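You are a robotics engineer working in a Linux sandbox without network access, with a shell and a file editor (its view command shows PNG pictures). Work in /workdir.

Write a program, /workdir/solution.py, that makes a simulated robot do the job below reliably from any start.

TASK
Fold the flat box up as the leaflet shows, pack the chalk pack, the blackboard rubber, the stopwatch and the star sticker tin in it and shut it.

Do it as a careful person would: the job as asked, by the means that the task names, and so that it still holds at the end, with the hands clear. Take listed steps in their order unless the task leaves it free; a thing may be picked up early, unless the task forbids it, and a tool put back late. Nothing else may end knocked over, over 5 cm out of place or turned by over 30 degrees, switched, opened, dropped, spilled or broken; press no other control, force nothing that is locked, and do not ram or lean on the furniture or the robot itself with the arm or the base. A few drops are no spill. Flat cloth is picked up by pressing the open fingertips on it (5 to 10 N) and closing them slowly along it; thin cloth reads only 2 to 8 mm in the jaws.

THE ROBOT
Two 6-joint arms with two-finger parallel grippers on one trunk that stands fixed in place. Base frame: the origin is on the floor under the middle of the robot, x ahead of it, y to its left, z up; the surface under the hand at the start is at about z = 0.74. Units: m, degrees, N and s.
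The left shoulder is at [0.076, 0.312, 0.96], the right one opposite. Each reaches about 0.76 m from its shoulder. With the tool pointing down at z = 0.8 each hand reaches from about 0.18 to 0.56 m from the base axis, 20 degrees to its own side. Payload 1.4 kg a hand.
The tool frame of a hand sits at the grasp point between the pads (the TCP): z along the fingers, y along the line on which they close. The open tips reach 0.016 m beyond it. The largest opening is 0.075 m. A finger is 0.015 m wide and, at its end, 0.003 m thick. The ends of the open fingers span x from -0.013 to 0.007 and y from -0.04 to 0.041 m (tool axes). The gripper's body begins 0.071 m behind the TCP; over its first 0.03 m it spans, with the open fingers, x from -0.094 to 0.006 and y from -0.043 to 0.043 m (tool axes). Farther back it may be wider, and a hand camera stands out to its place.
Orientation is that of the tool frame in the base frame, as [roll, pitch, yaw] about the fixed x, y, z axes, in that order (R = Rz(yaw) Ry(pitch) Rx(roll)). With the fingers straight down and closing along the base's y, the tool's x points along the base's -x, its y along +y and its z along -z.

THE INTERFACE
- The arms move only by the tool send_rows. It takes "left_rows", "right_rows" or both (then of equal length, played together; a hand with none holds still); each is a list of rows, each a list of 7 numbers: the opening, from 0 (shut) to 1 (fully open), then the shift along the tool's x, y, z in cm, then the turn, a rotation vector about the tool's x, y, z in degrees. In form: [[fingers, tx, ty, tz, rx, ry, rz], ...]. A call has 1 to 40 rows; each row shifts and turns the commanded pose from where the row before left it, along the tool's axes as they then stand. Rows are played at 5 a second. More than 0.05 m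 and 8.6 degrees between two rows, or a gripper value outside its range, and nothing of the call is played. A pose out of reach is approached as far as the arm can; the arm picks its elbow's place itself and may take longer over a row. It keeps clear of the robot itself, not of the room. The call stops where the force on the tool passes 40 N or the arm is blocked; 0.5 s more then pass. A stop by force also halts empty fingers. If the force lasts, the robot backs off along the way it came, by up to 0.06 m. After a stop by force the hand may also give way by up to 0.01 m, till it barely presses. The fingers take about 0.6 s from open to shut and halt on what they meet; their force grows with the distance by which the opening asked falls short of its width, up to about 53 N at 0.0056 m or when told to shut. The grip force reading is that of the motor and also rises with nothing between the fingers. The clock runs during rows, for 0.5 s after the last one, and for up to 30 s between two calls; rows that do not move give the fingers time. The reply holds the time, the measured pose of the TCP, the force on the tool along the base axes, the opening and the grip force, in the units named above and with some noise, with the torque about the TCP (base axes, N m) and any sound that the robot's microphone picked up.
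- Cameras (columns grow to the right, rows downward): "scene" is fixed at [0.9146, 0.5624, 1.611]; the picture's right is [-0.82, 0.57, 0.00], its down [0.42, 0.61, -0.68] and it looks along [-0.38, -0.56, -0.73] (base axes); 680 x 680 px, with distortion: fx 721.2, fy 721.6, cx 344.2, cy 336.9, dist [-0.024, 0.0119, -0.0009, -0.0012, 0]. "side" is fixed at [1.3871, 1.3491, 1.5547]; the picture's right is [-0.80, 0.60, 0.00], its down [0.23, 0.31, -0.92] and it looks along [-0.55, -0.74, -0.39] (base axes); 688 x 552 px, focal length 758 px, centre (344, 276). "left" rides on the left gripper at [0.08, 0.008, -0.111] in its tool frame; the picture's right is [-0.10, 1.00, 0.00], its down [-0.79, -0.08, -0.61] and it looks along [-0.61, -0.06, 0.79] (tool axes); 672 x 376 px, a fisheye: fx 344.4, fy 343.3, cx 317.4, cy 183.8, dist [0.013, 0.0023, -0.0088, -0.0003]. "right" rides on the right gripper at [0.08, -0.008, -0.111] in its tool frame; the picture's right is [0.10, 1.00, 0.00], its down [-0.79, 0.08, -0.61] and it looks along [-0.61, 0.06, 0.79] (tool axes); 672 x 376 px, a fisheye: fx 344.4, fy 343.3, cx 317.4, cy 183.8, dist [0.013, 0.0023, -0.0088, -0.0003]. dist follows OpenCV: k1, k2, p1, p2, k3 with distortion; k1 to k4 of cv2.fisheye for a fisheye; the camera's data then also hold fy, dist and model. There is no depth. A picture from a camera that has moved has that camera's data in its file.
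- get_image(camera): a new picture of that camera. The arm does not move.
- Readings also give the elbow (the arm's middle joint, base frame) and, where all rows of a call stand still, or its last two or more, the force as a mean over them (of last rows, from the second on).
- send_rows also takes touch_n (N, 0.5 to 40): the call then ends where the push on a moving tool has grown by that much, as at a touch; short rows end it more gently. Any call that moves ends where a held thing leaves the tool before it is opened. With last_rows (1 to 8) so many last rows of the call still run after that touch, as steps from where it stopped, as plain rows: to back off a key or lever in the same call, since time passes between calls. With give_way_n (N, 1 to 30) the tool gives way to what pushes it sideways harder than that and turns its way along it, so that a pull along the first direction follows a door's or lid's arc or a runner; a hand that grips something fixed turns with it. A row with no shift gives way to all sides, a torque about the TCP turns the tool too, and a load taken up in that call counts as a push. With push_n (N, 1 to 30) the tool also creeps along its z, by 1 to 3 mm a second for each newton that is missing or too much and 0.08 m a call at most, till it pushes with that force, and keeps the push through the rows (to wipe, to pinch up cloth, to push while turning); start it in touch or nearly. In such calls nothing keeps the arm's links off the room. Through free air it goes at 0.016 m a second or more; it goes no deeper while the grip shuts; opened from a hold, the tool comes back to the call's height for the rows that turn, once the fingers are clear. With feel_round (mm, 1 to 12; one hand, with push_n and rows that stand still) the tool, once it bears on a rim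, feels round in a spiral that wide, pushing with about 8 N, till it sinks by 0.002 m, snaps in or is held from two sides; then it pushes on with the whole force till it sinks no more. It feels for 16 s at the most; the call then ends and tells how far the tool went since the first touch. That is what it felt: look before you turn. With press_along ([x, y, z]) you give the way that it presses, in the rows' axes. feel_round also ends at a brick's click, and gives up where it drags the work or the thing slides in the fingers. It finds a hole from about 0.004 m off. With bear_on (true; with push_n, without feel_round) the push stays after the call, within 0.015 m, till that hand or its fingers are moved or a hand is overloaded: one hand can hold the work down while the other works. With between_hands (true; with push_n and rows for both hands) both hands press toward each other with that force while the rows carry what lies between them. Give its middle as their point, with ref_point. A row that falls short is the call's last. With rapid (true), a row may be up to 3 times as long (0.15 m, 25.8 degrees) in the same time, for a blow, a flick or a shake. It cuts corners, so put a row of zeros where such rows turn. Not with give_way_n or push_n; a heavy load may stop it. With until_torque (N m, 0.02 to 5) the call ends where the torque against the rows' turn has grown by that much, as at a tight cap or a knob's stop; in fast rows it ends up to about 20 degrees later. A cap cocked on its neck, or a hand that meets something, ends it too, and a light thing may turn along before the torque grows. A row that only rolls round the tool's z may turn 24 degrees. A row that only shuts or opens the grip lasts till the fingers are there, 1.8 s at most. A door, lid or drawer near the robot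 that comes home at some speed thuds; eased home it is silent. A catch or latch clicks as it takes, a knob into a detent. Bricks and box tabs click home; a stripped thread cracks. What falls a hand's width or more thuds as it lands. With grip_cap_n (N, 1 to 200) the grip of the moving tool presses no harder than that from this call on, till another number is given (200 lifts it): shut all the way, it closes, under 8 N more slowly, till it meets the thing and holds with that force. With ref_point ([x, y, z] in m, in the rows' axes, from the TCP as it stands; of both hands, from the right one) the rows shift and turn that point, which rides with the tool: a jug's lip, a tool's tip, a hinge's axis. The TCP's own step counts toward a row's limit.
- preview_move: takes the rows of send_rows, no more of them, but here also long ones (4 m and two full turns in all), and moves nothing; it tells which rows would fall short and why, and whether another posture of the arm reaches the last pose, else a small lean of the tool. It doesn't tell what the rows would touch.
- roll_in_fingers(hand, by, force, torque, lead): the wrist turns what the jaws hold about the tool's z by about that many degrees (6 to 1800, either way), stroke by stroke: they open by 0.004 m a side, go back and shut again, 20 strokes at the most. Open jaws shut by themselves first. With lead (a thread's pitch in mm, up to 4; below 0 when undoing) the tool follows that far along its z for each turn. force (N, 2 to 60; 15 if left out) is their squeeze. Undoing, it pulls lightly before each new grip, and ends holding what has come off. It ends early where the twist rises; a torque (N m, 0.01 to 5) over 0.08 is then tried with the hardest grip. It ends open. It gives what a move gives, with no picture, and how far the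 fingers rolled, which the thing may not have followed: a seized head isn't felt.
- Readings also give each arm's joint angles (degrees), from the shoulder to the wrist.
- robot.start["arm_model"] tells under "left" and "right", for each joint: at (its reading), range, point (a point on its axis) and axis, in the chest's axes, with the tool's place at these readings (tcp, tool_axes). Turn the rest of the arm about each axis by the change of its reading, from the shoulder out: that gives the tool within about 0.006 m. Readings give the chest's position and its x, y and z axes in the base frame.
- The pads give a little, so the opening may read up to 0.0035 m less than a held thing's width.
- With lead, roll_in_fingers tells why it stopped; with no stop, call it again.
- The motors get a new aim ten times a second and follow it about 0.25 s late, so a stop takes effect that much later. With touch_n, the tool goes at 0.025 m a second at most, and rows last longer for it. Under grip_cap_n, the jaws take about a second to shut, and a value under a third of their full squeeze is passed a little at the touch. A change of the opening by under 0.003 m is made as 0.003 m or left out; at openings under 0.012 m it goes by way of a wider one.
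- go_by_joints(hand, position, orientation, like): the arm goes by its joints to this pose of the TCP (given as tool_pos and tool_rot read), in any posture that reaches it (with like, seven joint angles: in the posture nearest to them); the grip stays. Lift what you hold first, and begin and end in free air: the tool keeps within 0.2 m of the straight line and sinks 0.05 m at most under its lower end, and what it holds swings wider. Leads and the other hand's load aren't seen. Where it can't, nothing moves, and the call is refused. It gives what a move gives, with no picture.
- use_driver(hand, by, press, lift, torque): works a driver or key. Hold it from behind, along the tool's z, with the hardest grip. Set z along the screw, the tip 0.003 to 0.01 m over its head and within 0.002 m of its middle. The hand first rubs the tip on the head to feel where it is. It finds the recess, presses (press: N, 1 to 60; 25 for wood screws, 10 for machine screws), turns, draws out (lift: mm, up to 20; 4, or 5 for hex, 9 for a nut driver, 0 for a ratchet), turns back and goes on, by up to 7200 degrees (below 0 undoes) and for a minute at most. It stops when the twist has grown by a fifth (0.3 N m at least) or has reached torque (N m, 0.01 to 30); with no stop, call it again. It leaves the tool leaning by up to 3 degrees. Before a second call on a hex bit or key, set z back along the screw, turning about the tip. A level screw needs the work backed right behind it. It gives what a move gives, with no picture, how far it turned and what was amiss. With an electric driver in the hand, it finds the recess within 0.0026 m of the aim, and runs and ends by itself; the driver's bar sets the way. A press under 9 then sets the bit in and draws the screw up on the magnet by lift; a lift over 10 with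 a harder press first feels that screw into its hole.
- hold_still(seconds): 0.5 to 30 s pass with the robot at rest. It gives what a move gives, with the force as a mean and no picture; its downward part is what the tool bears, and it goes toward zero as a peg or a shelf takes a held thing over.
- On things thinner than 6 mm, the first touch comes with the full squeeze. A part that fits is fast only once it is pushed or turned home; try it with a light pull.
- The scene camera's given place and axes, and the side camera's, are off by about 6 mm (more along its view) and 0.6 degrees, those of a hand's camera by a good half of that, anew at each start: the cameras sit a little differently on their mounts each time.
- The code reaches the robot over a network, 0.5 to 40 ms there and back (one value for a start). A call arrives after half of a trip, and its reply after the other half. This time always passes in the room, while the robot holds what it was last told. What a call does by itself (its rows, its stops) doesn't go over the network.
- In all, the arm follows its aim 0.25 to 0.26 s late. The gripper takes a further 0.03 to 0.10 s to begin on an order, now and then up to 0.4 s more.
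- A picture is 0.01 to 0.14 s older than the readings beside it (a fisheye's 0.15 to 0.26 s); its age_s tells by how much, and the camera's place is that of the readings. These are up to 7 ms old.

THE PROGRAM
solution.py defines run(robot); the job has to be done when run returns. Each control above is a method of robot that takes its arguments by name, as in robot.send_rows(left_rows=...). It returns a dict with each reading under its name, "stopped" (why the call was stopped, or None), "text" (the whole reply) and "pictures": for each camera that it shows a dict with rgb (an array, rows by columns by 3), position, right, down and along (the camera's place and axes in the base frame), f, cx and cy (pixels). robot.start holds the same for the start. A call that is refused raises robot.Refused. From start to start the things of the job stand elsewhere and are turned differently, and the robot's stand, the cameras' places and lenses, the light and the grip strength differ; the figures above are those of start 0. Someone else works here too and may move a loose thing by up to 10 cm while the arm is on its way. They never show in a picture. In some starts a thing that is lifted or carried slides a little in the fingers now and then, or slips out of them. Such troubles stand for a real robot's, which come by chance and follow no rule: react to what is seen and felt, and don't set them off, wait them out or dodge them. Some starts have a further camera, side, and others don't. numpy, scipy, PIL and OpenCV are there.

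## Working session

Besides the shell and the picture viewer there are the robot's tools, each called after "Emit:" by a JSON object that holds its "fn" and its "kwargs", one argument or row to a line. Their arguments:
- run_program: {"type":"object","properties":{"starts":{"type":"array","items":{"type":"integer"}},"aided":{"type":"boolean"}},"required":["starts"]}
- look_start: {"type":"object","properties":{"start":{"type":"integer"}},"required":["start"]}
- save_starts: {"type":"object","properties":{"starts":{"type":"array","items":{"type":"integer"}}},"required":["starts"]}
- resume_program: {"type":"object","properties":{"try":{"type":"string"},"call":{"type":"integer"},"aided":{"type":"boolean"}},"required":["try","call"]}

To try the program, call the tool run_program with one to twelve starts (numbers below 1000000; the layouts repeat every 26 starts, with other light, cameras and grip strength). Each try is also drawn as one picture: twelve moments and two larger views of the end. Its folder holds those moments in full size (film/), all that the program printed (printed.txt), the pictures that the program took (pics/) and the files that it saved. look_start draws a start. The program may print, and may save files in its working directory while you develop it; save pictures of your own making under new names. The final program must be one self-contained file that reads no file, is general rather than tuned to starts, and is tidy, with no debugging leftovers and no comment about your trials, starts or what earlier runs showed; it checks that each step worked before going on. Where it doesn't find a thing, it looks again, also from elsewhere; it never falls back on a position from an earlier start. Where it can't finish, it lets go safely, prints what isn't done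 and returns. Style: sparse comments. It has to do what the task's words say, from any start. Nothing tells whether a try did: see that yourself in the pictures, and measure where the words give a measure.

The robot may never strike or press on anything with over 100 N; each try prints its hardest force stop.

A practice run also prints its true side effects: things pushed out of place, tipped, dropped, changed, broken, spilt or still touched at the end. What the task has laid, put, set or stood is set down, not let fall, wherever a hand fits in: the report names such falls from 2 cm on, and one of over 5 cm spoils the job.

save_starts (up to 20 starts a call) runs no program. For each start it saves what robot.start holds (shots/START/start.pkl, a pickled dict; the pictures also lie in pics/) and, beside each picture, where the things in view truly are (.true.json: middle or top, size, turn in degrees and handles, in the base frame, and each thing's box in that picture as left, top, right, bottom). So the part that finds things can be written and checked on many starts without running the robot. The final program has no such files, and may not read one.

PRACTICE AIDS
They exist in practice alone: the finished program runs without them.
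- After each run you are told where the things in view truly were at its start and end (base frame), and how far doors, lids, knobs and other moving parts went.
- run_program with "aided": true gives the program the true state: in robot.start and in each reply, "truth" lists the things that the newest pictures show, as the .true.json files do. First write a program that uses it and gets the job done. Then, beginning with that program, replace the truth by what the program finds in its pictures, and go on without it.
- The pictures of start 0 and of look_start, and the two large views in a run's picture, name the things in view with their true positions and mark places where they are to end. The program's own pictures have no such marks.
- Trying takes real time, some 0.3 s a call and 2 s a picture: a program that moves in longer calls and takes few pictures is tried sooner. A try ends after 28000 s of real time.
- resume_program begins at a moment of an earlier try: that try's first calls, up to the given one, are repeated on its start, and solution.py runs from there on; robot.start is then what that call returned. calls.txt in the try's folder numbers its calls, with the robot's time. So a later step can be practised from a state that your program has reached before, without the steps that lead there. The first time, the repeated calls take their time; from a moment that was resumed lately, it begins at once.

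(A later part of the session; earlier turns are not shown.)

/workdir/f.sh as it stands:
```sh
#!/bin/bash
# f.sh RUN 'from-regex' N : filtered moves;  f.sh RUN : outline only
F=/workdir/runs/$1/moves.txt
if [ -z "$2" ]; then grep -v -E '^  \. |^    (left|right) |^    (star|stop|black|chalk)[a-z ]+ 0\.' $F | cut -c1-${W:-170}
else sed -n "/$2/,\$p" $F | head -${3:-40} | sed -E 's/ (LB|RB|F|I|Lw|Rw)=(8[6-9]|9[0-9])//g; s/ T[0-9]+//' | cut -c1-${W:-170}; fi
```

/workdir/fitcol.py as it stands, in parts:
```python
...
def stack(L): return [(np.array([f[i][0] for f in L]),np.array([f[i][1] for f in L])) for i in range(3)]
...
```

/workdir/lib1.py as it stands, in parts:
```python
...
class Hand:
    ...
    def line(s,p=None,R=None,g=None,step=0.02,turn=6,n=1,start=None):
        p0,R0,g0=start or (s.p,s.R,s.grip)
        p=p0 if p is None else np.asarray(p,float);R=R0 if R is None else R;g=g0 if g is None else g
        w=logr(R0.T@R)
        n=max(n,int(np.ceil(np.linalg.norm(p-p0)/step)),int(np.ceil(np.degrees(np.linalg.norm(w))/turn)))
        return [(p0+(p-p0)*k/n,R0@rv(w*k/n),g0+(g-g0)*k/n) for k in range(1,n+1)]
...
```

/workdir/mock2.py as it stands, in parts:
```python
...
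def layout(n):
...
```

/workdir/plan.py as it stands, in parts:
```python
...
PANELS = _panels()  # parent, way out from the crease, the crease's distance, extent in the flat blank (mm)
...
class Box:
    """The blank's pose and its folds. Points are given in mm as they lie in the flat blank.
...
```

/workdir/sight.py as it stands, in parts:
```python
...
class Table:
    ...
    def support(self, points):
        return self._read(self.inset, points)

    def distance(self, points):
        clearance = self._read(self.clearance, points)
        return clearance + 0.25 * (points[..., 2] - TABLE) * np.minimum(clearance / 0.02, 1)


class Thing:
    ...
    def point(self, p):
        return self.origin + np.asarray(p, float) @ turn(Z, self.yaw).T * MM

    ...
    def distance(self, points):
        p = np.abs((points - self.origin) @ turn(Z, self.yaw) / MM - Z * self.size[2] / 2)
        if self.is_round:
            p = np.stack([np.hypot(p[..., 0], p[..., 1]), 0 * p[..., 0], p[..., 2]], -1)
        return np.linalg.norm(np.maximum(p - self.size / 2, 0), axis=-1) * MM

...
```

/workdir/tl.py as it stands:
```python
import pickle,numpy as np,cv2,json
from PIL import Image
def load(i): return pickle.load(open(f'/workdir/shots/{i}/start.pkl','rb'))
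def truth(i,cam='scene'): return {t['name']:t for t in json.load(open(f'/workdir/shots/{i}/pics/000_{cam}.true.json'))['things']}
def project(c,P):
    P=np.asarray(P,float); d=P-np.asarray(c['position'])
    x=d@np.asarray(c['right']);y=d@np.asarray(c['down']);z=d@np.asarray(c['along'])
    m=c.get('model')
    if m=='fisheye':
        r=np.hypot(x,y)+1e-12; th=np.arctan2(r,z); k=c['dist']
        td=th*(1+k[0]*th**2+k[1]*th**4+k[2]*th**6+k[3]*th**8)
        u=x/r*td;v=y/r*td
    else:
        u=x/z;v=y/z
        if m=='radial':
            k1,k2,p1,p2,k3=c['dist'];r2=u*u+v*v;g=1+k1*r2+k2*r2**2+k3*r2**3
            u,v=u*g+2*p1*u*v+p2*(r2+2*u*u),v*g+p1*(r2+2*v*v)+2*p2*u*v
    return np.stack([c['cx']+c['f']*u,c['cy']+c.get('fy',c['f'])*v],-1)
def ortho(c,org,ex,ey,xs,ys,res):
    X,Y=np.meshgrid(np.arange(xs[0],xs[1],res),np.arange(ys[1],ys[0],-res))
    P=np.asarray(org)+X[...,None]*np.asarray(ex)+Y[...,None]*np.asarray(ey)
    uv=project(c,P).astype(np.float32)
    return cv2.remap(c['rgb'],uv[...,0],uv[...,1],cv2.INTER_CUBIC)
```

```bash
cd /workdir; for s in 1 5 10 24; do echo == $s; W=150 ./f.sh 082_start$s | head -70; done
```

```text
== 1
survey (279,-237,207) #84 t106 d(4,3)-0
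lifting the blank at (279,-237,207)
  look v3 s0.87 #107 t141 d(4,2)-0
  look v3 s0.88 #130 t158 d(4,2)-1
  look v3 s0.88 #153 t176 d(4,2)-1
  look v3 s0.88 #176 t194 d(4,2)-1
  look v3 s0.87 #199 t211 d(5,2)-1
  look v3 s0.88 #222 t228 d(4,2)-0
  look v3 s0.89 #245 t246 d(4,1)-0
    stopped in row 4 (left hand): the arm was blocked (hand on something outside); the commanded pose is now the measured one
  look v3 s0.84 #268 t267 d(6,3)-1
    stopped in row 4 (left hand): the arm was blocked (hand on something outside); the commanded pose is now the measured one
  look v3 s0.84 #291 t285 d(6,3)-1
    stopped in row 4 (left hand): the arm was blocked (hand on something outside); the commanded pose is now the measured one
  look v3 s0.84 #314 t303 d(6,3)-1
    stopped in row 4 (left hand): the arm was blocked (hand on something outside); the commanded pose is now the measured one
  look v3 s0.84 #337 t320 d(6,3)-0
    stopped in row 4 (left hand): the arm was blocked (hand on something outside); the commanded pose is now the measured one
  look v3 s0.85 #360 t338 d(7,3)-1
    stopped in row 4 (left hand): the arm was blocked (hand on something outside); the commanded pose is now the measured one
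  look v3 s0.85 #383 t358 d(6,3)-1
Stuck at: lifting the blank. Not done: folding its walls, folding its lid, packing it, shutting it.
real s 527 cpu 45  lb:ddddddd!!!!!
== 5
survey (278,-128,219) #84 t102 d(-8,7)+1
lifting the blank at (278,-128,219)
  look v3 s0.87 #107 t131 d(-8,8)+0
  look v3 s0.87 #118 t139 d(-9,8)+0
  look v3 s0.85 #139 t153 d(-7,8)+0
  look v3 s0.84 #150 t159 d(-8,8)+0
  look v3 s0.83 #171 t173 d(-7,8)+1
  look v3 s0.82 #182 t184 d(-7,8)+1
  look v3 s0.73 #208 t216 d(-8,8)+1 Ls=24/26 Rs=43/45
folding up the right side at (380,-164,226)
  look v3 s0.66 #219 t225 d(-10,8)+1
  look v3 s0.74 #251 t281 d(-9,10)+1 Rs=87/88 RF=-12/-13 RB=-10/-13
folding up the left side at (380,-164,226)
  look v2 s0.83 #268 t306 d(-10,8)+1
  look v3 s0.74 #279 t322 d(-8,7)+1
  look v3 s0.86 #311 t378 d(-6,8)+1 Ls=95/96 LF=-43/-44 LB=-45/-44
folding in the right front ear at (363,-194,226)
  look v2 s0.83 #328 t400 d(-10,5)+1
  look v2 s0.76 #345 t414 d(-11,5)+1
  look v2 s0.75 #362 t428 d(-11,4)+1
  look v2 s0.77 #379 t442 d(-11,6)+1 B=0/4
  look v3 s0.65 #392 t458 d(-11,7)+1 B=0/4
  look v3 s0.69 #415 t474 d(-11,6)+1 RF=-15/-13 B=0/4
  look v3 s0.66 #426 t481 d(-12,7)+1 RB=-10/-13 B=0/4
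  look v3 s0.70 #454 t505 d(-12,6)+1 RF=-14/-13 RB=-9/-13 B=0/4
  look v2 s0.75 #471 t523 d(-12,6)+1 Ls=92/95 B=0/4
  look v3 s0.68 #482 t539 d(-12,7)+1 RB=-9/-13 B=0/4
  look v5 s0.69 #518 t577 d(-12,6)+1 RF=-14/-13 RB=-9/-13 B=0/4
  look v3 s0.65 #534 t600 d(-11,5)+1 RB=-9/-13 B=0/4
  look v3 s0.69 #556 t621 d(-11,8)+1 RF=-12/-13 RB=-9/-13 B=0/4
  look v2 s0.75 #573 t646 d(-12,6)+1 Ls=92/95 B=0/4
  look v3 s0.67 #584 t661 d(-13,7)+1 RB=-9/-13 B=0/4
  look v3 s0.71 #612 t685 d(-11,6)+1 Ls=92/95 RF=-11/-10 RB=-9/-13 B=0/4
  look v3 s0.65 #623 t697 d(-11,7)+1 Ls=92/95 RB=-9/-13 B=0/4
  look v3 s0.71 #650 t720 d(-12,6)+1 Ls=92/95 RF=-11/-10 RB=-8/-13 B=0/4
Stuck at: folding in the right front ear. Not done: folding its walls, folding its lid, packing it, shutting it.
real s 1008 cpu 97  lb:ddd ls:c rfe:cccccc!!!!!
== 10
survey (476,-225,233) #84 t103 d(5,-7)+0
lifting the blank at (476,-225,233)
  look v3 s0.87 #107 t134 d(4,-8)-0
  look v3 s0.89 #130 t154 d(4,-8)-0
  look v3 s0.88 #153 t170 d(4,-8)-0
  look v3 s0.89 #176 t186 d(2,-8)+0
  look v3 s0.88 #187 t198 d(6,-7)+0
    the box has moved
  look v3 s0.86 #200 t207 d(6,-7)+0
  look v3 s0.86 #223 t232 d(4,-8)-0
  look v3 s0.87 #234 t246 d(6,-7)+0
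  look v3 s0.89 #260 t280 d(5,-7)+0 Ls=22/22 Rs=46/46
folding up the right side at (403,-160,230)
  look v2 s0.87 #277 t299 d(5,-8)-0
  look v3 s0.92 #311 t361 d(4,-7)-0 Rs=92/91 RF=-13/-28 RB=-28/-28
folding up the left side at (388,-162,231)
  look v3 s0.88 #322 t373 d(5,-7)+0 RF=-13/-28
  look v3 s0.89 #354 t430 d(5,-7)-0 Ls=95/96 LF=-45/-45 RF=-13/-28 LB=-45/-45
folding in the right front ear at (386,-164,231)
  look v2 s0.87 #371 t452 d(5,-6)+0 RF=-13/-28
  look v2 s0.86 #388 t466 d(5,-6)+0 RF=-13/-28
  look v5 s0.86 #426 t518 d(5,-6)+0 RF=-21/-22
  look v3 s0.86 #453 t551 d(4,-7)+0 RF=54/55
  look v3 s0.83 #483 t615 d(5,-7)-0 RF=93/83
folding in the left front ear at (389,-173,217)
  look v3 s0.84 #510 t648 d(4,-6)-0 LF=54/55 RF=94/83
  look v3 s0.84 #538 t711 d(6,-6)-0 LF=83/83 RF=93/83
folding in the right back ear at (388,-174,217)
  look v3 s0.83 #568 t774 d(4,-6)-0 RF=93/83 RB=91/91
folding in the left back ear at (388,-175,217)
  look v2 s0.85 #585 t807 d(6,-5)-0 RF=94/83
  look v3 s0.82 #615 t873 d(6,-5)+0 RF=94/83 LB=91/91
starting the front wall at (379,-153,208)
  look v2 s0.83 #632 t896 d(5,-5)-0 RF=93/83
  look v3 s0.75 #667 t942 d(6,-6)-0 RF=93/83 F=32/21
locking the front wall at (386,-135,217)
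  look v5 s0.76 #772 t1033 d(5,-6)-0 Ls=87/88? Rs=87/86 LF=87/83 RF=89/76 F=74/19 I=90/1
  look v5 s0.75 #869 t1123 d(5,-5)-0 Ls=87/88 Rs=87/86 LF=88/83 RF=90/70 F=63/12 I=92/1
  look v3 s0.80 #888 t1144 d(6,-6)-0 RF=90/70 F=63/12 I=92/1
  look v4 s0.79 #981 t1227 d(4,-5)-0 Ls=87/88 Rs=89/86 LF=88/83 RF=90/67 F=79/10 I=92/1
Stuck at: locking the front wall. Not done: folding its walls, folding its lid, packing it, shutting it.
real s 1872 cpu 123  lb:ddddd! rs:c rfe:cc!! lfe:! lbe:c fw:c fw:c!!
== 24
survey (380,-265,278) #84 t106 d(-8,-4)+0
lifting the blank at (380,-265,278)
  look v3 s0.73 #95 t126 d(-8,-5)+0
  look v3 s0.74 #116 t140 d(-6,-6)+1
  look v3 s0.76 #139 t159 d(-6,-6)+0
  look v3 s0.76 #150 t167 d(-6,-6)+0
  look v3 s0.75 #171 t183 d(-3,-8)+1
  look v3 s0.75 #182 t189 d(-5,-8)+1
  look v3 s0.72 #203 t205 d(-1,-9)+1
  look v3 s0.69 #214 t216 d(-2,-8)+1
  look v3 s0.62 #240 t249 d(-5,-8)+1 Ls=25/27 Rs=47/45 B=0/5
folding up the right side at (394,-183,241)
  look v3 s0.62 #256 t264 d(-4,-8)+1 B=0/5
  look v3 s0.70 #288 t325 d(-4,-7)+1 Rs=92/92 RF=-16/-32 RB=-31/-32
folding up the left side at (395,-180,241)
  look v3 s0.71 #299 t338 d(-4,-6)+1 RF=-16/-32
  look v3 s0.67 #331 t394 d(-4,-6)+0 Ls=85/20 LF=-9/0 RF=-16/-32 LB=1/0
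  look v2 s0.80 #348 t425 d(-2,-6)+1 Ls=83/20 LF=-9/0 RF=-16/-32
  look v2 s0.79 #365 t445 d(-2,-6)+1 Ls=83/21 LF=-8/1 RF=-16/-32
  look v3 s0.64 #376 t457 d(-2,-7)+1 Ls=82/21 LF=-8/1 RF=-16/-32
  look v3 s0.65 #413 t522 d(-2,-6)+1 Ls=81/21 LF=-10/1? RF=-17/-32 LB=-47/0?
  look v2 s0.77 #430 t542 d(-2,-6)+1 Ls=82/21 LF=-9/1 RF=-17/-32 B=0/4
  look v2 s0.77 #447 t563 d(-1,-6)+1 Ls=82/22 LF=-9/1 RF=-17/-32 B=0/4
    no room for the arms
  look v2 s0.76 #454 t570 d(-2,-5)+1 Ls=83/22 LF=-9/1 RF=-17/-32 B=0/4
  look v3 s0.66 #470 t586 d(-2,-7)+1 Ls=82/22 LF=-9/1 RF=-17/-32 B=0/4
  look v3 s0.62 #502 t646 d(-3,-6)+0 Ls=78/22 LF=-11/1 RF=-17/-32 LB=1/0 B=0/4
Stuck at: folding up the left side. Not done: folding its walls, folding its lid, packing it, shutting it.
real s 929 cpu 94  lb:dddd ls:cccc!!!
```

```bash
cd /workdir; ls runs/082_start1 runs/082_start1/film | head -40; W=140 ./f.sh 082_start1 'look v3 s0.88 #222' 26
```

```text
runs/082_start1:
calls.txt
film
film.png
log.pkl
moves.txt
pics
printed.txt
solution.py
state.pkl

runs/082_start1/film:
00_0s.png
01_24s.png
02_59s.png
03_83s.png
04_106s.png
05_137s.png
06_174s.png
07_209s.png
08_244s.png
09_283s.png
10_336s.png
11_372s.png
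  look v3 s0.88 #222 t228 d(4,2)-0
    right -8 11 1
    right -38 7 1
    right -36 7 1
    right -30 8 1
    right -33 8 1
    right -38 7 1
    right -40 7 1
    right -27 10 1
    right -29 10 1
    right -35 8 1
    right -14 11 1
    right -24 10 1
    right -32 -5 1
    right -18 11 1
    right -21 11 1
    right -17 10 1
    right -23 10 1
    right -8 11 1
    right -11 9 1
    right -33 -5 1
    right -2 11 1
    right -39 -5 2
    right -4 6 1
    right -23 6 1
    right -37 8 1
```

```bash
cd /workdir; cat show.py lg.py mock2.py sc.py sc2.py
```

```text
import sys,pickle,glob,cv2,numpy as np
run=sorted(glob.glob('runs/*'))[-1] if len(sys.argv)<2 or sys.argv[1]=='-' else sorted(glob.glob(f'runs/{sys.argv[1]}*'))[0]
fs=sorted(glob.glob(run+'/film/*.png'));idx=[int(a) for a in sys.argv[2:]] or range(len(fs))
ims=[]
for i in idx:
    im=cv2.imread(fs[i])[40:340,170:490].copy();cv2.putText(im,fs[i].split('/')[-1][:-4],(3,14),0,.45,(0,255,255),1);ims.append(im)
n=3 if len(ims)>4 else 2
while len(ims)%n: ims.append(0*ims[0])
cv2.imwrite('v/a.png',np.vstack([np.hstack(ims[i:i+n]) for i in range(0,len(ims),n)]));print([f.split('/')[-1] for f in fs])
"""replay tracker log: lg.py run [idx...] ; draws last listed"""
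import glob
exec(open('/workdir/vt.py').read())
SHORT={'left side':'Ls','right side':'Rs','left front ear':'LF','right front ear':'RF','left back ear':'LB','right back ear':'RB','front':'F','inner':'I','back':'B','lid':'lid','tuck':'tk','left wing':'Lw','right wing':'Rw'}
LONG={'front':'front wall','top':'wall top','inner':'inner wall','back':'back wall','tuck':'lid flap','left wing':'left lid wing','right wing':'right lid wing'}
I=lambda v:'('+','.join('%d'%round(x) for x in v)+')'
def entries(run): return pickle.load(open(glob.glob(f'/workdir/runs/{run}*/log.pkl')[0],'rb'))
def views_of(e):
    out=[]
    for l,png,pose in e['views']:
        v=View(dict(l,rgb=cv2.imdecode(png,1)));v.pose=pose;out.append(v)
    return out
def diff(b,e):
    if not e['truth']: return I([*b.origin[:2]*1000,b.yaw])+''.join(f' {SHORT[k]}={b.angles[k]:.0f}' for k in e['doubts'])
    T=Box(*e['truth'][1:]);o=f"d{I(b.local(T.origin)[:2])}{wrap(T.yaw-b.yaw):+.0f}"
    for k in SHORT:
        fr='flat box '+LONG.get(k,k) in e['fresh']
        if k in e['doubts'] or fr and abs(T.angles[k]-b.angles[k])>3.5: o+=f" {SHORT[k]}={b.angles[k]:.0f}/{T.angles[k]:.0f}{'' if fr else '?'}"
    return o
if __name__=='__main__':
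    E=entries(sys.argv[1]);idx=[int(a) for a in sys.argv[2:]] or range(len(E))
    for i in idx:
        e=E[i];vs=views_of(e);t0=time.time();b,s,sp=track(vs,Box(*e['prior'][1:]),e['doubts'])
        print(i,'#',e['n'],'prior',diff(Box(*e['prior'][1:]),e),'->',diff(b,e),f'v{len(vs)} s{s:.2f}',{SHORT.get(k,k):round(float(v),1) for k,v in sp.items() if k in e['doubts'] or k=='place'},f'{time.time()-t0:.1f}s')
    sheet([draw(v,b) for v in vs],n=2,w=640,h=420)
"""kinematic dry run over layouts: mock2.py 'method names' starts..."""
import sys,os,time,pickle,traceback
from tl import load,truth
from multiprocessing import Pool
src=''.join(open(f'/workdir/{f}.py').read() for f in('core','plan','sight','job','fold','lid','pack') if os.path.exists(f'/workdir/{f}.py'));exec(src)
I=lambda v:'('+','.join('%d'%round(x) for x in v)+')'
def track(v,box,d): return box,1,{}
def rpy(a): return Rotation.from_euler('xyz',a,degrees=True).as_matrix()
class Mock:
    class Refused(Exception): pass
    least=.0025
    def __init__(s,n):
        s.start=load(n);s.st={h:[np.array(s.start[h+'_tool_pos']),rpy(s.start[h+'_tool_rot']),1] for h in('left','right')};s.t=0;s.n=0
    def reply(s):
        r=dict(s.start);s.n+=1
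        for h,(p,R,g) in s.st.items():
            r[h+'_tool_pos']=p.tolist();r[h+'_tool_rot']=Rotation.from_matrix(R).as_euler('xyz',degrees=True).tolist();r[h+'_grip_width']=max(g*.075,s.least)
        return r
    def play(s,kw,real):
        for h in s.st:
            p,R,g=s.st[h]
            for i,row in enumerate(kw.get(h+'_rows',[])):
                row=np.array(row);assert np.linalg.norm(row[1:4])<=5 and np.linalg.norm(row[4:])<=8.6,row
                p=p+R@row[1:4]/100;R=R@spin(np.radians(row[4:]));g=row[0]
                q,m=inverse(1 if h=='left' else -1,p,R)
                if not real and (m<-19 or np.minimum(q-LOW,HIGH-q).min()<-.035): return f'{h} hand would fall short: row {i+1} {np.degrees(q).round()}'
            if real: s.st[h]=[p,R,g]
        return ''
    def send_rows(s,**kw): s.play(kw,True);return s.reply()
    def hold_still(s,seconds): return s.reply()
    def preview_move(s,**kw): s.n+=1;return dict(text=s.play(kw,False),stopped=None)
def layout(n):
    f=f'/workdir/v/lay{n}.pkl'
    if not os.path.exists(f):
        v=View(load(n)['pictures']['scene']);fb=truth(n)['flat box'];box=Box([*fb['centre'][:2],.74],fb['yaw']);b=search(v,box,.05,range(-4,5))[1]
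        Q=turn(Z,box.yaw-b.yaw);v.pose=box.origin+Q@(v.pose[0]-b.origin),Q@v.pose[1];resect(v,box,SCENE_DOUBT,(8,5,3));vs=[v]
        P=load(n)['pictures'];vs+=[View(P['side'])] if n in(4,6,8,11,13,22,25) else []
        tr=TRAY.at((.5,.1,.74),0).found(vs,.55)[0];tb=Table(vs,box,tr)
        pickle.dump((box.origin,box.yaw,tr.origin,tr.yaw,vars(tb)),open(f,'wb'))
    o,y,tf,ty,tv=pickle.load(open(f,'rb'));tb=Table.__new__(Table);vars(tb).update(tv);return Box(o,y),TRAY.at(tf,ty),tb
def make(n):
    Base=globals().get('Packer') or globals().get('Lidder') or Folder
    class J(Base):
        out='';evals=0
        def look(s,doubts=(),**k):
            pass
        def glance(s): return []
        def confirm(s,*a): pass
        def carry_low(s,*a):
            go=s.go;s.go=lambda *b:(setattr(s,'out',s.out+'HIGH'),go(*b));Base.carry_low(s,*a);del s.go
        def take_stock(s,w):
            s.stand_aside(s.tray.outline());s.loose={k:riding(t,s.tray0,s.tray) for k,t in s.items.items() if k not in s.packed}
        def spot(s,name,*a): return s.loose[name]
        def scene_view(s): pass
        def hand_view(s,a): pass
        def holds(s,*a): return True
        def set_down(s,*a): Base.set_down(s,*a);return 50
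        def note(s,*w):
            if w[0] in('tray','guide') or w[0] in ITEMS: s.out+=' '+w[0][0]+I(1000*np.array(w[1:]))
            if len(w)==1 and 'nearly' not in str(w[0]): s.out+=f' !{str(w[0])[:50]}'
        def room_at(s,*a): s.evals+=1;return Base.room_at(s,*a)
        def carry(s,g): s.out+='c';Base.carry(s,g)
        def drag(s,g): s.out+='d';Base.drag(s,g)
        def achieve(s,what,step,*a,**k):
            def step2():
                for r in step(): s.last=r;yield r
            s.bot.robot.least=.008 if 'lock' in what else .0025;s.out+=' |'+''.join(x[0] for x in what.split()[-3:] if x not in('the','in','up'));s.last=-9;o=s.box
            try: Base.achieve(s,what,step2,*a,**k)
            finally: s.out+=(f' {1000*s.last:.0f}' if s.last>-9 else '')+(I([*s.box.origin[:2]*1000,s.box.yaw]) if np.linalg.norm(o.origin-s.box.origin)>.001 else '')
    j=J(Mock(n));j.box,j.tray,j.table=layout(n);j.go({a:parking(a)[1] for a in j.arms});Thing.found=lambda s,*a:(s,1);T={}
    for c in('side','left','right','scene'):
        with suppress(Exception): T.update(truth(n,c))
    j.tray0=j.tray;j.items={k:t.at([*T[k]['centre'][:2],.744],T[k]['yaw']+90*(k=='stopwatch')) for k,t in ITEMS.items()};return j
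WALLS={**dict.fromkeys(FRONT+('left side','right side','left back ear','right back ear'),90)}
def walled(j): j.box=Box([.383,-.155,.74],-132).folded(WALLS)
def lidded(j): j.box=Box([.35,-.1,.74],-84).folded({**WALLS,'back':41,'lid':18,'left wing':72,'right wing':76,'tuck':103})
def rich(x):
    if isinstance(x,tuple) and x and isinstance(x[0],str):
        return Box(*x[1:]) if x[0]=='Box' else Aim(**x[1]) if x[0]=='Aim' else {'tray':TRAY,**ITEMS}[x[1]].at(*x[2:]) if x[0]=='Thing' else x
    if isinstance(x,dict): return {k:rich(v) for k,v in x.items()}
    if isinstance(x,list): return [rich(v) for v in x]
    return x
def state(j,run,call):
    d=pickle.load(open(f'/workdir/runs/{run}/state.pkl','rb'));st=rich(pickle.loads(d['states'][call]));vars(j).update(st['job']);j.tray=TRAY.at(*st['job']['tray']);vars(j.table).update(d['table'])
    for a,v in zip(j.arms,st['arms']): vars(a).update(v);j.bot.robot.st[a.name]=[*a.command,a.aim.width/.075]
    j.bot.reply=j.bot.robot.reply()
def one(n):
    t0=time.time();j=make(n)
    try: exec(sys.argv[1],dict(globals(),j=j,n=n))
    except (GiveUp,Again) as e: j.out+=f' GIVEUP {e}'
    except Exception: j.out+=traceback.format_exc()[-400:]
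    return f'{n}:{j.out} [{j.bot.robot.n}c {j.evals}e {time.time()-t0:.0f}s]'
if __name__=='__main__':
    with Pool(2) as p:
        for r in p.imap(one,[int(a) for a in sys.argv[2:]] or range(26)): print(r,flush=True)
import sys;keys=sys.argv[1:];sys.argv=['','']
from mock2 import *
LID={**WALLS,'back':41,'lid':13};S={'left side':94,'right side':92};E={f'{a} {b} ear':-40 for a in('left','right') for b in('front','back')}
F={'left front ear':82,'right front ear':82};B={'left back ear':90,'right back ear':90}
ST={'lift':({},lambda j:j.lift_blank()),'rs':({'left side':21,'right side':47},lambda j:j.fold_side('right side')),'ls':({'left side':21,'right side':92},lambda j:j.fold_side('left side')),
'rf':({**S,**E},lambda j:j.fold_ear('right front ear',140)),'lf':({**S,**E,'right front ear':82},lambda j:j.fold_ear('left front ear',140)),
'rf2':({**S,**E,'right front ear':55},lambda j:j.fold_ear('right front ear',140)),'lf2':({**S,**E,'right front ear':82,'left front ear':55},lambda j:j.fold_ear('left front ear',140)),
'rb':({**S,**E,**F},lambda j:j.fold_ear('right back ear',153)),'lb':({**S,**E,**F,'right back ear':90},lambda j:j.fold_ear('left back ear',153)),
'sf':({**S,**F,**B},lambda j:j.start_front()),'ff':({**S,**F,**B,'front':21},lambda j:j.fold_front()),
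'back':(WALLS,lambda j:j.raise_back()),'rw':(LID,lambda j:j.fold_flap('right wing')),'tk':({**LID,'right wing':76},lambda j:j.fold_flap('tuck')),'lw':({**LID,'tuck':72,'right wing':76},lambda j:j.fold_flap('left wing')),
'ct':({**LID,'right wing':76,'tuck':72},lambda j:j.crease_tuck()),'cr':({**LID,'left wing':72,'right wing':76,'tuck':72},lambda j:j.crease_lid()),'sh':({**LID,'back':46,'lid':20,'left wing':72,'right wing':76,'tuck':72},lambda j:j.shut_lid())}
def f(k):
    j=make(6);j.tray=TRAY.at((.9,.9,.74),0);j.table.inset[:]=1;j.table.clearance[:]=1;out=k+'\n';a,st=ST[k]
    for yaw in((-70,-85,-100,-115,-130) if k in'lw cr sh'.split() else (-120,-132,-144,-156,-168)):
        out+=f'{yaw:5}'
        for x in((.32,.36,.40) if k in'lw cr sh ct'.split() else (.35,.39,.43)):
            out+=' |'
            for y in(-.04,-.08,-.12,-.16):
                j.box=Box([x,y,.74],yaw).folded(a);out+=f'{1000*next(st(j)):4.0f}'
        out+='\n'
    return out
with Pool(2) as p: print(*p.map(f,keys),sep='')
import sys
src=open('/workdir/sc.py').read().replace("out+=f'{1000*next(st(j)):4.0f}'","c=[];j.note=lambda *w:c.append(w);r=next(st(j));b=max(c,key=lambda w:min(w[1],w[2])-w[3]);out+=f'{1000*r:4.0f}/{1000*b[3]:<2.0f}'")
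exec(src)
```

```bash
cd /workdir; grep -v -E '^    (left|right) ' runs/082_start1/moves.txt | sed -n '/#222/,$p' | head -26 | cut -c1-150; python - <<'E'
import cv2,numpy as np
ims=[cv2.imread(f'runs/082_start1/film/{n}.png')[20:380,140:540] for n in('00_0s','05_137s','08_244s','10_336s')]
cv2.imwrite('v/a.png',np.vstack([np.hstack(ims[:2]),np.hstack(ims[2:])]))
E
```

```text
  look v3 s0.88 #222 t228 d(4,2)-0
  . #224 d(4,2)-0 |l (-124,-108,77) F(0,-9,0) w0
  . #226 d(4,2)-0 |r (125,231,75) F(-3,5,0) w0
  . #230 d(4,2)-0 |l (-124,-112,1) F(-1,1,7) w0
  . #232 d(4,2)-0 |l (-122,-112,0) F(1,-3,11) w0
  . #234 d(4,2)-0 |l (-123,-112,0) F(0,-2,10) w0 |r (127,229,3) F(1,-3,9) w0
  . #236 d(4,2)-0 |l (-123,-112,0) F(0,-1,10) w0 |r (128,229,3) F(-2,4,10) w0
  . #238 d(3,-3)-2 |l (-124,-111,0) F(-4,4,9) w0 |r (132,221,3) F(4,-6,11) w0
  . #240 d(3,-3)-2 |l (-124,-113,67) F(0,-4,-2) w0 |r (125,231,71) F(1,0,-2) w0
  look v3 s0.89 #245 t246 d(4,1)-0
  . #247 d(4,1)-1 |l (-130,32,74) F(2,-8,1) w0
  . #249 d(4,1)-1 |r (122,50,76) F(-2,3,-1) w75
  . #253 d(4,1)-1 |l (-124,40,3) F(0,0,6) w0
  . #255 d(4,3)-1 |l (-121,42,4) F(-1,-2,4) w0 STOP 4 (left hand): the arm was blocked (hand on s
    stopped in row 4 (left hand): the arm was blocked (hand on something outside); the commanded pose is now the measured one
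  . #257 d(6,0)-0 |l (-141,11,24) F(-2,6,-2) w13
  . #259 d(6,0)-0 |l (-141,14,93) F(0,0,-2) w13
  . #261 d(6,0)-0 |r (123,50,106) F(-2,-2,-3) w75
  . #263 d(6,0)-0 |r (124,49,127) F(0,0,-2) w75
  look v3 s0.84 #268 t267 d(6,3)-1
  . #270 d(6,3)-1 |l (-131,26,64) F(1,-9,1) w0
  . #272 d(6,3)-1 |r (124,49,75) F(2,-2,2) w75
  . #276 d(6,4)-1 |l (-126,37,2) F(-2,4,9) w0
  . #278 d(6,6)-1 |l (-125,38,4) F(1,0,2) w0 STOP 4 (left hand): the arm was blocked (hand on s
    stopped in row 4 (left hand): the arm was blocked (hand on something outside); the commanded pose is now the measured one
  . #280 d(8,3)-1 |l (-144,6,26) F(-1,6,-2) w13
```

View /workdir/v/a.png

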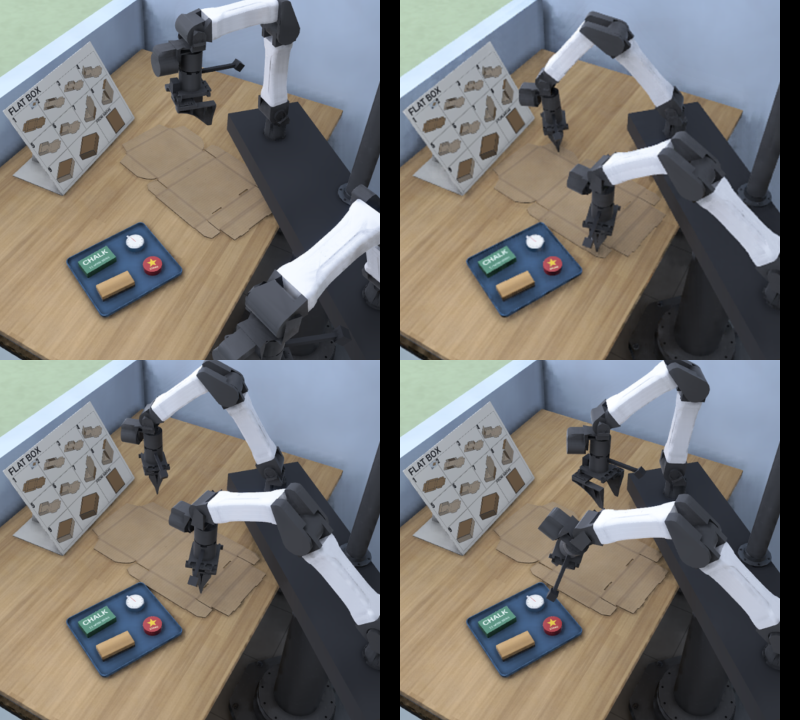

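```bash
cd /workdir; cat pack.py
```

```text
# ---------------------------------------------------------------- the things to pack


def is_green(rgb):
    return (rgb[..., 1] > 1.2 * rgb[..., 0]) & (rgb[..., 1] > rgb[..., 2]) & (rgb[..., 1] > 30)


def is_red(rgb):
    return ((rgb[..., 0] > 1.7 * rgb[..., 1]) | (rgb[..., 0] > 2.4 * rgb[..., 2] + 15)) & (rgb[..., 0] > 45)


def is_tan(rgb):
    return (rgb[..., 0] > 1.25 * rgb[..., 2]) & (rgb[..., 0] > 45) & ~is_red(rgb)


def is_white(rgb):
    return (rgb.min(-1) > 0.84 * rgb.max(-1)) & (rgb.max(-1) > 130)


def against_others(is_own):
    def colour(view):
        return np.where(is_own(view.soft), 1.0, -1.0 * np.any([test(view.soft) for test in (is_blue, is_green, is_red, is_tan)], 0))
    return colour


ITEMS = {
    'star sticker tin': Thing((50, 50, 19), against_others(is_red), is_round=True),
    'stopwatch': Thing((50, 50, 18), against_others(is_white), is_round=True, colour_from=17),
    'blackboard rubber': Thing((90, 42, 21), against_others(is_tan), colour_from=5),
    'chalk pack': Thing((88, 48, 20), against_others(is_green)),
}
SLOTS = dict(zip(ITEMS, [(55, 35), (54, -27), (-37, 36), (-37, -28)]))
PACKING_PLACE = (0.34, -0.105, -88)
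TRAY_FLOOR = 0.004
LEANS = np.array([-20, -10, 0, 10, 19, 28, 36, 44])
LIFT, STAND_OFF = 0.066 * Z, 0.068
PAD = np.array([-0.003, 0, 0.0075])


def crown_of(watch, views):
    """The stopwatch's hand points at its crown, which the fingers have to spare."""
    angles = np.arange(0, 360, 6)
    points = watch.origin + 0.018 * Z + np.array([heading(a) for a in angles])[:, None] * np.arange(7, 19)[:, None] * MM
    dials = [sample(view.rgb[..., 1], view.project(points)).mean(1) for view in views]
    return angles[sum(np.nan_to_num(dial / np.median(dial)) for dial in dials).argmin()]


def riding(thing, old, new):
    turned = new.yaw - old.yaw
    return thing.at(new.origin + turn(Z, turned) @ (thing.origin - old.origin), thing.yaw + turned)


def grasps(arm, thing, twists, play, obstacles):
    """For each lean, the grip across the thing that leaves most room, and that room."""
    cameras = [thing.yaw + twist + flip for twist in twists for flip in (0, 180)]
    aims = [Aim(thing.origin + (12.5 + 0.08 * abs(lean)) * MM * Z, attitude(camera, lean, camera), (thing.size[1] + play) * MM, at=PAD)
            for lean in LEANS for camera in cameras]
    room = margins(arm, [[aim, aim.but(LIFT), backed(aim, STAND_OFF * (play > 10))] for aim in aims], obstacles).reshape(len(LEANS), -1)
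    return [aims[i * len(cameras) + k] for i, k in enumerate(room.argmax(1))], room.max(1)


def rim_grips(tray):
    grips = []
    for side, along, flip, lean in product(range(4), range(-80, 81, 40), (90, -90), (-15, 0, 15, 30, 42)):
        spot = turn(Z, 90 * side) @ [tray.size[side % 2] / 2 - 2, along, TRAY_FLOOR / MM]
        camera = tray.yaw + 90 * side + flip
        grips.append(Aim(tray.point(spot), attitude(camera, lean, camera), 0.026, at=TIP + X * np.interp(lean, [-9, 9], [-0.007, 0.007])))
    return grips


class Packer(Lidder):
    def __init__(self, robot):
        super().__init__(robot)
        self.loose, self.packed, self.tray_home = {}, {}, None

    def floor_under(self, p):
        if (np.abs(self.box.local(p)[:2]) < [100, 85]).all():
            return TABLE + 0.003
        return TABLE + TRAY_FLOOR * (self.tray.distance(p * [1, 1, 0] + (TABLE + 0.006) * Z) == 0)

    def spot(self, name, views, near, radius, least=0.43):
        """The item as the views show it, if they do."""
        thing, score = ITEMS[name].at(near.origin * [1, 1, 0] + (TABLE + TRAY_FLOOR) * Z, near.yaw).found(views, radius)
        self.note(name, score)
        if score > least:
            return thing.at([*thing.origin[:2], self.floor_under(thing.origin)], crown_of(thing, views) if name == 'stopwatch' else thing.yaw)

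    def take_stock(self, wanted):
        """Find the tray and what is still to be packed; look from elsewhere till the wanted item is among it."""
        self.stand_aside(self.tray.outline())
        view = self.scene_view()
        self.tray = self.tray.found([view], 0.12, 40)[0]
        self.loose = {name: thing for name in ITEMS if name not in self.packed for thing in [self.spot(name, [view], self.tray, 0.3)] if thing}
        for attempt in range(6 * bool(wanted)):
            if wanted in self.loose:
                return
            arm, near = self.arms[attempt % 2], (self.tray, self.box)[attempt // 2 % 2]
            with suppress(Again):
                for aim in self.viewpoints(arm, self.tray.at(near.origin, near.yaw).outline())[:1]:
                    self.go({arm: aim})
                    thing = self.spot(wanted, [self.hand_view(arm)], near, 0.2)
                    self.loose.update({wanted: thing} if thing else {})
        if wanted and wanted not in self.loose:
            raise GiveUp(f'finding the {wanted}')

    def slot(self, name):
        return ITEMS[name].at(self.box.point((*SLOTS[name], 3)), self.box.yaw)

    def puts(self, arm, name):
        twists = range(0, 180, 20) if ITEMS[name].is_round else [0]
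        return grasps(arm, self.slot(name), twists, 7, [Grown(thing, -0.008) for thing in [self.box, *self.packed.values()]])

    def picks(self, arm, name, loose):
        twists = range(-40, 41, 20) if name == 'stopwatch' else range(0, 180, 20) if ITEMS[name].is_round else [0]
        others = [thing for other, thing in {**loose, **self.packed}.items() if other != name]
        return grasps(arm, loose[name], twists, 20, [self.table] + [Grown(thing, -0.008) for thing in [self.box, *others]])

    def transfer(self, name, loose, puts):
        """The best way to take the item to its slot: its room, the arm, the grip and the put."""
        options = []
        for arm, (ends, end_room) in puts.items():
            starts, room = self.picks(arm, name, loose)
            room = np.minimum(room, end_room)
            i = np.argmax(np.minimum(room, 0.02) - 2e-4 * np.abs(LEANS))
            options.append((room[i], arm, starts[i], ends[i]))
        return max(options, key=lambda option: option[0])

    def tray_path(self, goal):
        """The best way to slide the tray to the goal by its rim: its room, the arm and the path."""
        stages = [between(self.tray, goal, t) for t in np.linspace(0, 1, 5)]
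        grips, options = rim_grips(self.tray), []
        for arm in self.arms:
            ends = np.array([[inverse(arm.side, aim.tcp, aim.R)[1] for aim in (grip, carried(grip, self.tray, goal))] for grip in grips])
            own = [grips[i] for i in np.argsort(-ends.min(1))[:30]]
            paths = [[carried(grip, self.tray, stage) for stage in stages] for grip in own]
            room = margins(arm, [path + [path[0].but(0.04 * Z), path[-1].but(0.04 * Z)] for path in paths], [self.box, self.table])
            room = np.min([room] + [Sweep(arm, own).gap_from(thing) + 0.006 for thing in self.loose.values()], 0)
            i = np.argmax(np.minimum(room, 0.02) - [2e-4 * lean_of(grip) for grip in own])
            options.append((room[i], arm, paths[i]))
        return max(options, key=lambda option: option[0])

    def tray_fits(self, goal):
        outlines = np.array([between(self.tray, goal, t).outline() for t in (0, 0.25, 0.5, 0.75, 1)])
        gaps = self.box.distance(outlines).min(1)
        return (self.table.support(goal.origin) > 0.075 and self.table.distance(outlines[-1]).min() > 0.01
                and outlines[..., 0].min() > 0.18 and gaps[-1] > 0.025 and gaps.min() > min(gaps[0] - 0.004, 0.015))

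    def handier_tray(self, wanted):
        """A place for the tray from which the wanted item, and as many others as may be, can be packed."""
        names = sorted(self.loose, key=lambda name: name != wanted)
        puts = {name: {arm: self.puts(arm, name) for arm in self.arms} for name in names}
        puts = {name: {arm: put for arm, put in own.items() if put[1].max() > 0} for name, own in puts.items()}
        moves = self.chance.uniform(-1, 1, (3000, 3)) * [0.25, 0.25, 90]
        effort = np.linalg.norm(moves / [0.25, 0.25, 110], axis=1)
        best, tried = (-np.inf, None), 0
        for i in np.argsort(effort):
            goal = self.tray.at(self.tray.origin + [*moves[i, :2], 0], self.tray.yaw + moves[i, 2])
            loose = {name: riding(thing, self.tray, goal) for name, thing in self.loose.items()}
            nearness = min(max(np.hypot(*(thing.origin - [0.06, 0.3 * arm.side, 0])[:2]) for thing in loose.values()) for arm in self.arms)
            if best[0] > 0.014 * len(names) - 0.01 * effort[i] or tried > 120:
                break
            if nearness < 0.61 and self.tray_fits(goal):
                tried += 1
                rooms = np.array([self.transfer(name, loose, puts[name])[0] if puts[name] else -1 for name in names])
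                score = np.clip(rooms, -0.004, 0.014).sum() + 3 * min(rooms[0] - 0.006, 0) - 0.01 * effort[i]
                if score > best[0]:
                    best = max(best, (score + 3 * min(self.tray_path(goal)[0] - 0.008, 0), goal), key=lambda b: b[0])
        return best[1]

    def slide_tray(self, goal):
        room, arm, path = self.tray_path(goal)
        self.note('tray', room, *(goal.origin - self.tray.origin)[:2], (goal.yaw - self.tray.yaw) / 1000)
        self.go({arm: path[0].but(0.04 * Z)}, *self.loose.values())
        before, self.tray = self.tray, self.tray.found([self.scene_view(), self.hand_view(arm)], 0.12, 40)[0]
        if np.linalg.norm(before.outline() - self.tray.outline(), axis=1).max() > 0.012 or room < -0.008:
            raise Again('the tray is not to be had this way')
        self.tray_home = self.tray_home or self.tray
        grip = carried(path[0], before, self.tray).but(force=-3 * Z)
        arm.move(slack(grip).but(0.02 * Z))
        take(arm, grip)
        path = [carried(grip.but(width=0), self.tray, between(self.tray, goal, t)) for t in np.linspace(0, 1, 9)]
        self.tray = goal
        arm.follow(*path, path[-1], path[-1], step=0.012, degrees=4, most=6)
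        arm.relax()
        arm.aim = arm.aim.but(p=arm.tip(arm.aim.at))
        let_go(arm, 24, 0.05)

    def holds(self, arm, name):
        return arm.width > 0.7 * ITEMS[name].size[1] * MM

    def pick_up(self, arm, name, pick):
        """Check with the hand's camera that the item is still there, and close gently on it."""
        before, thing = self.loose[name], self.spot(name, [self.hand_view(arm)], self.loose[name], 0.12, 0.3)
        turned = 0 if before.is_round or not thing else wrap(thing.yaw - before.yaw, 180)
        if not thing or np.linalg.norm(thing.origin - before.origin) > 0.025 or abs(turned) > 15:
            raise Again(f'the {name} has moved')
        pick = carried(pick, before, thing.at(thing.origin, before.yaw + turned))
        arm.move(backed(pick, 0.045))
        arm.move(pick, pick, step=0.012)
        pick = pick.but(width=0)
        arm.move(*[pick] * 8, grip_cap_n=12)
        if not self.holds(arm, name):
            raise Again('the fingers are empty')
        arm.load = (thing.outline() - pick.tcp) @ pick.R
        return pick

    def carry_low(self, arm, goal, others):
        """Keep the load just clear of the walls and over the table, in case it slips."""
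        start, line = arm.aim, joint_line(arm, arm.aim, goal)
        shares, aside = np.linspace(0, 1, len(line)), unit(np.cross(goal.p - start.p, Z))
        other = Sweep(self.other(arm), [self.other(arm).aim])
        for up, out, late in product((0, 0.025, 0.06, 0.1), (0, 0.03, -0.03, 0.07, -0.07, 0.11, -0.11), (1, 2, 0.6)):
            path = [goal.but(p=start.p + (goal.p - start.p) * t + (up * Z + out * aside) * np.sin(np.pi * t ** late), R=aim.R)
                    for t, aim in zip(shares, line)]
            room = margins(arm, [[aim] for aim in path], [self.box, *self.around, *others], other)
            if room.min() > min(0.012, room[0] - 0.003, room[-1] - 0.003):
                return arm.move(*path, step=0.03)
        self.go({arm: goal}, *others)

    def set_down(self, arm, put):
        held = put.but(width=0)
        arm.move(held.but(0.015 * Z), step=0.015)
        arm.move(held, held.but(force=-2 * Z), step=0.006)
        width = arm.width / MM
        arm.load = arm.load[:0]
        arm.move(*widths(held, width - 2, width + 4, *[width + 9] * 3), put.but(0.025 * Z, width=(width + 9) * MM), step=0.012)
        arm.move(arm.aim.but(p=put.p + LIFT), grip_cap_n=200)
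        return width

    def pack_item(self, name):
        puts = {arm: self.puts(arm, name) for arm in self.arms}
        yield np.sort(puts[self.left if self.tray.origin[1] > -0.1 else self.right][1])[-3]
        self.take_stock(name)
        room, arm, pick, put = self.transfer(name, self.loose, puts)
        if room < 0.005 and self.floor_under(self.loose[name].origin) == TABLE + TRAY_FLOOR and self.goes['tray'] < 4:
            self.goes['tray'] += 1
            goal = self.handier_tray(name)
            if goal:
                return self.slide_tray(goal)
        if room < -0.008:
            raise Again(f'no room to take the {name}')
        self.note(name, room, lean_of(pick) / 1000)
        others = [self.loose[other] for other in self.loose if other != name]
        self.go({arm: backed(pick, STAND_OFF), self.other(arm): parking(self.other(arm))[0]}, *self.loose.values())
        pick = self.pick_up(arm, name, pick)
        try:
            arm.move(pick.but(0.02 * Z), pick.but(LIFT), step=0.012)
            self.carry_low(arm, put.but(LIFT, width=0), others)
            self.confirm({arm: arm.aim}, *others)
            if self.set_down(arm, put) > 0.7 * ITEMS[name].size[1]:
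                self.packed[name] = self.slot(name)
        except Again:
            if len(arm.load) and self.holds(arm, name):
                arm.move(arm.aim.but(p=[*arm.aim.p[:2], max(arm.aim.p[2], pick.p[2] + LIFT[2])]), persist=1)
                self.carry_low(arm, pick.but(LIFT), others)
                self.set_down(arm, pick)
            raise
        finally:
            arm.load = arm.load[:0]

    def return_tray(self):
        for _ in range(5 * bool(self.tray_home)):
            try:
                self.take_stock(None)
                home = self.tray_home
                if np.linalg.norm(home.origin - self.tray.origin) < 0.02 and abs(wrap(home.yaw - self.tray.yaw)) < 10:
                    self.tray_home = None
                    break
                goals = [between(self.tray, home, t) for t in (1, 0.8, 0.6, 0.4)]
                self.slide_tray(next((goal for goal in goals if self.tray_path(goal)[0] > -0.002), home))
            except Again as reason:
                self.note(reason)
                self.free_hands()

    def pack(self):
        for name in ITEMS:
            self.achieve(f'packing the {name}', lambda: self.pack_item(name), lambda _: name in self.packed, PACKING_PLACE, 7)
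        self.return_tray()

    def withdraw(self):
        with suppress(GiveUp, Again):
            self.free_hands()
            self.return_tray()
        with suppress(Again):
            self.go({arm: parking(arm)[0] for arm in self.arms})
```

```bash
cd /workdir; export OMP_NUM_THREADS=1 OPENBLAS_NUM_THREADS=1; sed -n '/^class Table/,$p' sight.py; cat > lay.py <<'E'
import sys;sys.argv=['','']
from mock2 import *
tiles=[]
for n in range(26):
    box,tray,tb=layout(n)
    S=300;im=np.zeros((240,200,3),np.uint8)
    xs=np.linspace(.0,1.0,200);ys=np.linspace(.6,-.6,240)
    P=np.stack(np.broadcast_arrays(xs[None],ys[:,None],.74),-1)
    im[tb.support(P)>0]=(90,130,170);im[tb.distance(P+.03*Z)<.002]=(255,255,255);im[(tray.distance(P+.004*Z)<.002)]=(160,70,20)
    px=lambda p:(int(p[0]*200),int((.6-p[1])*200))
    for b,c in((box,(0,0,0)),(Box([.39,-.15,.74],-129),(0,255,0))):
        for name,(_,_,_,(x0,x1,y0,y1)) in PANELS.items():
            cv2.polylines(im,[np.array([px(b.point((x,y,0))) for x,y in((x0,y0),(x1,y0),(x1,y1),(x0,y1))])],True,c,1)
    cv2.line(im,(33,0),(33,240),(0,0,255),1);cv2.putText(im,str(n),(2,14),0,.5,(0,255,255),1)
    tiles.append(im[10:230,10:190])
while len(tiles)%7: tiles.append(0*tiles[0])
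cv2.imwrite('v/a.png',np.vstack([np.hstack(tiles[i:i+7]) for i in range(0,len(tiles),7)]))
E
python lay.py
```

```text
class Table:
    """The top as the pictures show it. What lies beyond its far part, the leaflet above all, counts as tall."""

    CELL, CORNER = 0.005, np.array([0, -0.9])

    def __init__(self, views, box, tray):
        grid = table_grid(self.CORNER, (220, 360), self.CELL)
        votes = np.zeros(grid.shape[:2])
        for view in views:
            red = view.soft[..., 0]
            wood = red > 1.35 * view.soft[..., 2]
            top = wood & (red > 0.62 * np.percentile(red * wood, 90)) | is_blue(view.soft)
            vote = (2.0 * top - (~top & (view.soft.max(2) > 90))).astype(np.float32)
            votes += np.nan_to_num(sample(vote, view.project(grid))) * (unit(view.pose[0] - grid)[..., 2] > 0.4)
        blank = (np.abs(box.local(grid)[..., :2] - [0, 73]) < [160, 275]).all(-1)
        labels = ndimage.label(ndimage.binary_opening((votes > 0) | blank | (tray.distance(grid) < 0.015), iterations=3))[0]
        top = ndimage.binary_fill_holes(labels == np.bincount(labels.ravel(), minlength=2)[1:].argmax() + 1)
        bare = ndimage.binary_opening(top & ~blank, iterations=2) | (np.linalg.norm(grid - box.origin, axis=-1) < 0.08)
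        hull = cv2.convexHull(np.argwhere(bare)[:, ::-1].astype(np.int32))
        hull = cv2.fillConvexPoly(np.zeros(top.shape, np.uint8), hull, 1)
        self.inset = (ndimage.distance_transform_edt(hull) - ndimage.distance_transform_edt(1 - hull)) * self.CELL
        far = (np.hypot(grid[..., 0], grid[..., 1]) > 0.62) & (grid[..., 0] > 0.5 + 0.2 * grid[..., 1])
        self.clearance = ndimage.distance_transform_edt(top | ~far) * self.CELL

    def _read(self, chart, points):
        cells = (points[..., :2] - self.CORNER).reshape(-1, 2).T / self.CELL
        return ndimage.map_coordinates(chart, cells, order=1, mode='nearest').reshape(points.shape[:-1])

    def support(self, points):
        return self._read(self.inset, points)

    def distance(self, points):
        clearance = self._read(self.clearance, points)
        return clearance + 0.25 * (points[..., 2] - TABLE) * np.minimum(clearance / 0.02, 1)


class Thing:
    """An upright block or disc, known by its colour. `origin` is the middle of its underside."""

    def __init__(self, size, colour, is_round=False, colour_from=0):
        self.size, self.colour, self.is_round, self.colour_from = np.array(size, float), colour, is_round, colour_from
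        self.origin, self.yaw = TABLE * Z, 0

    def at(self, origin, yaw):
        thing = copy.copy(self)
        thing.origin, thing.yaw = np.array(origin, float), yaw
        return thing

    def point(self, p):
        return self.origin + np.asarray(p, float) @ turn(Z, self.yaw).T * MM

    def outline(self, bottom=0):
        ring = np.array([heading(a)[:2] for a in range(0, 360, 15)])
        if not self.is_round:
            ring /= np.abs(ring).max(1, keepdims=True)
        return self.point([(*(self.size[:2] / 2 * spot), z) for spot in ring for z in (bottom, self.size[2])])

    def distance(self, points):
        p = np.abs((points - self.origin) @ turn(Z, self.yaw) / MM - Z * self.size[2] / 2)
        if self.is_round:
            p = np.stack([np.hypot(p[..., 0], p[..., 1]), 0 * p[..., 0], p[..., 2]], -1)
        return np.linalg.norm(np.maximum(p - self.size / 2, 0), axis=-1) * MM

    def fitted(self, views, radius, yaws, cell):
        """Where its silhouette best covers its colour, and how well: up to 1, for each view that shows it whole."""
        n, half = round(radius / cell), round((np.hypot(*self.size[:2]) / 2 + 40) * MM / cell)
        height = self.origin[2] + self.size[2] * MM
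        grid = table_grid(self.origin[:2] - (n + half) * cell, (2 * (n + half) + 1,) * 2, cell, height)
        charts = [np.nan_to_num(sample(self.colour(view).astype(np.float32), view.project(grid))) for view in views]
        best = -np.inf, self
        for yaw in yaws:
            points, total = self.at(self.origin, self.yaw + yaw).outline(self.colour_from), 0
            for view, chart in zip(views, charts):
                eye = view.pose[0]
                shadow = eye + (points - eye) * ((eye[2] - height) / (eye[2] - points[:, 2:]))
                hull = cv2.convexHull(np.rint(16 * ((shadow - self.origin)[:, 1::-1] / cell + half)).astype(np.int32))
                shape = cv2.fillConvexPoly(np.zeros((2 * half + 1,) * 2, np.float32), hull, 1, shift=4)
                rim = shape - cv2.GaussianBlur(shape, (0, 0), 0.008 / cell)
                total = total + cv2.matchTemplate(chart, rim / np.abs(rim).sum(), cv2.TM_CCORR)
            if total.max() > best[0]:
                shift = (np.array(np.unravel_index(total.argmax(), total.shape)) - n) * cell
                best = total.max(), self.at(self.origin + [*shift, 0], self.yaw + yaw)
        return best

    def found(self, views, radius, turns=90):
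        """The thing at its place within `radius` of here, and how sure that is."""
        thing = self.fitted(views, radius, [0] if self.is_round else range(-turns, turns, 5), 0.004)[1]
        score, thing = thing.fitted(views, 0.012, [0] if self.is_round else np.arange(-4, 4.1, 1), 0.001)
        return thing, score


TRAY = Thing((240, 210, 12), lambda view: 1.0 * is_blue(view.soft) - view.warm)
```

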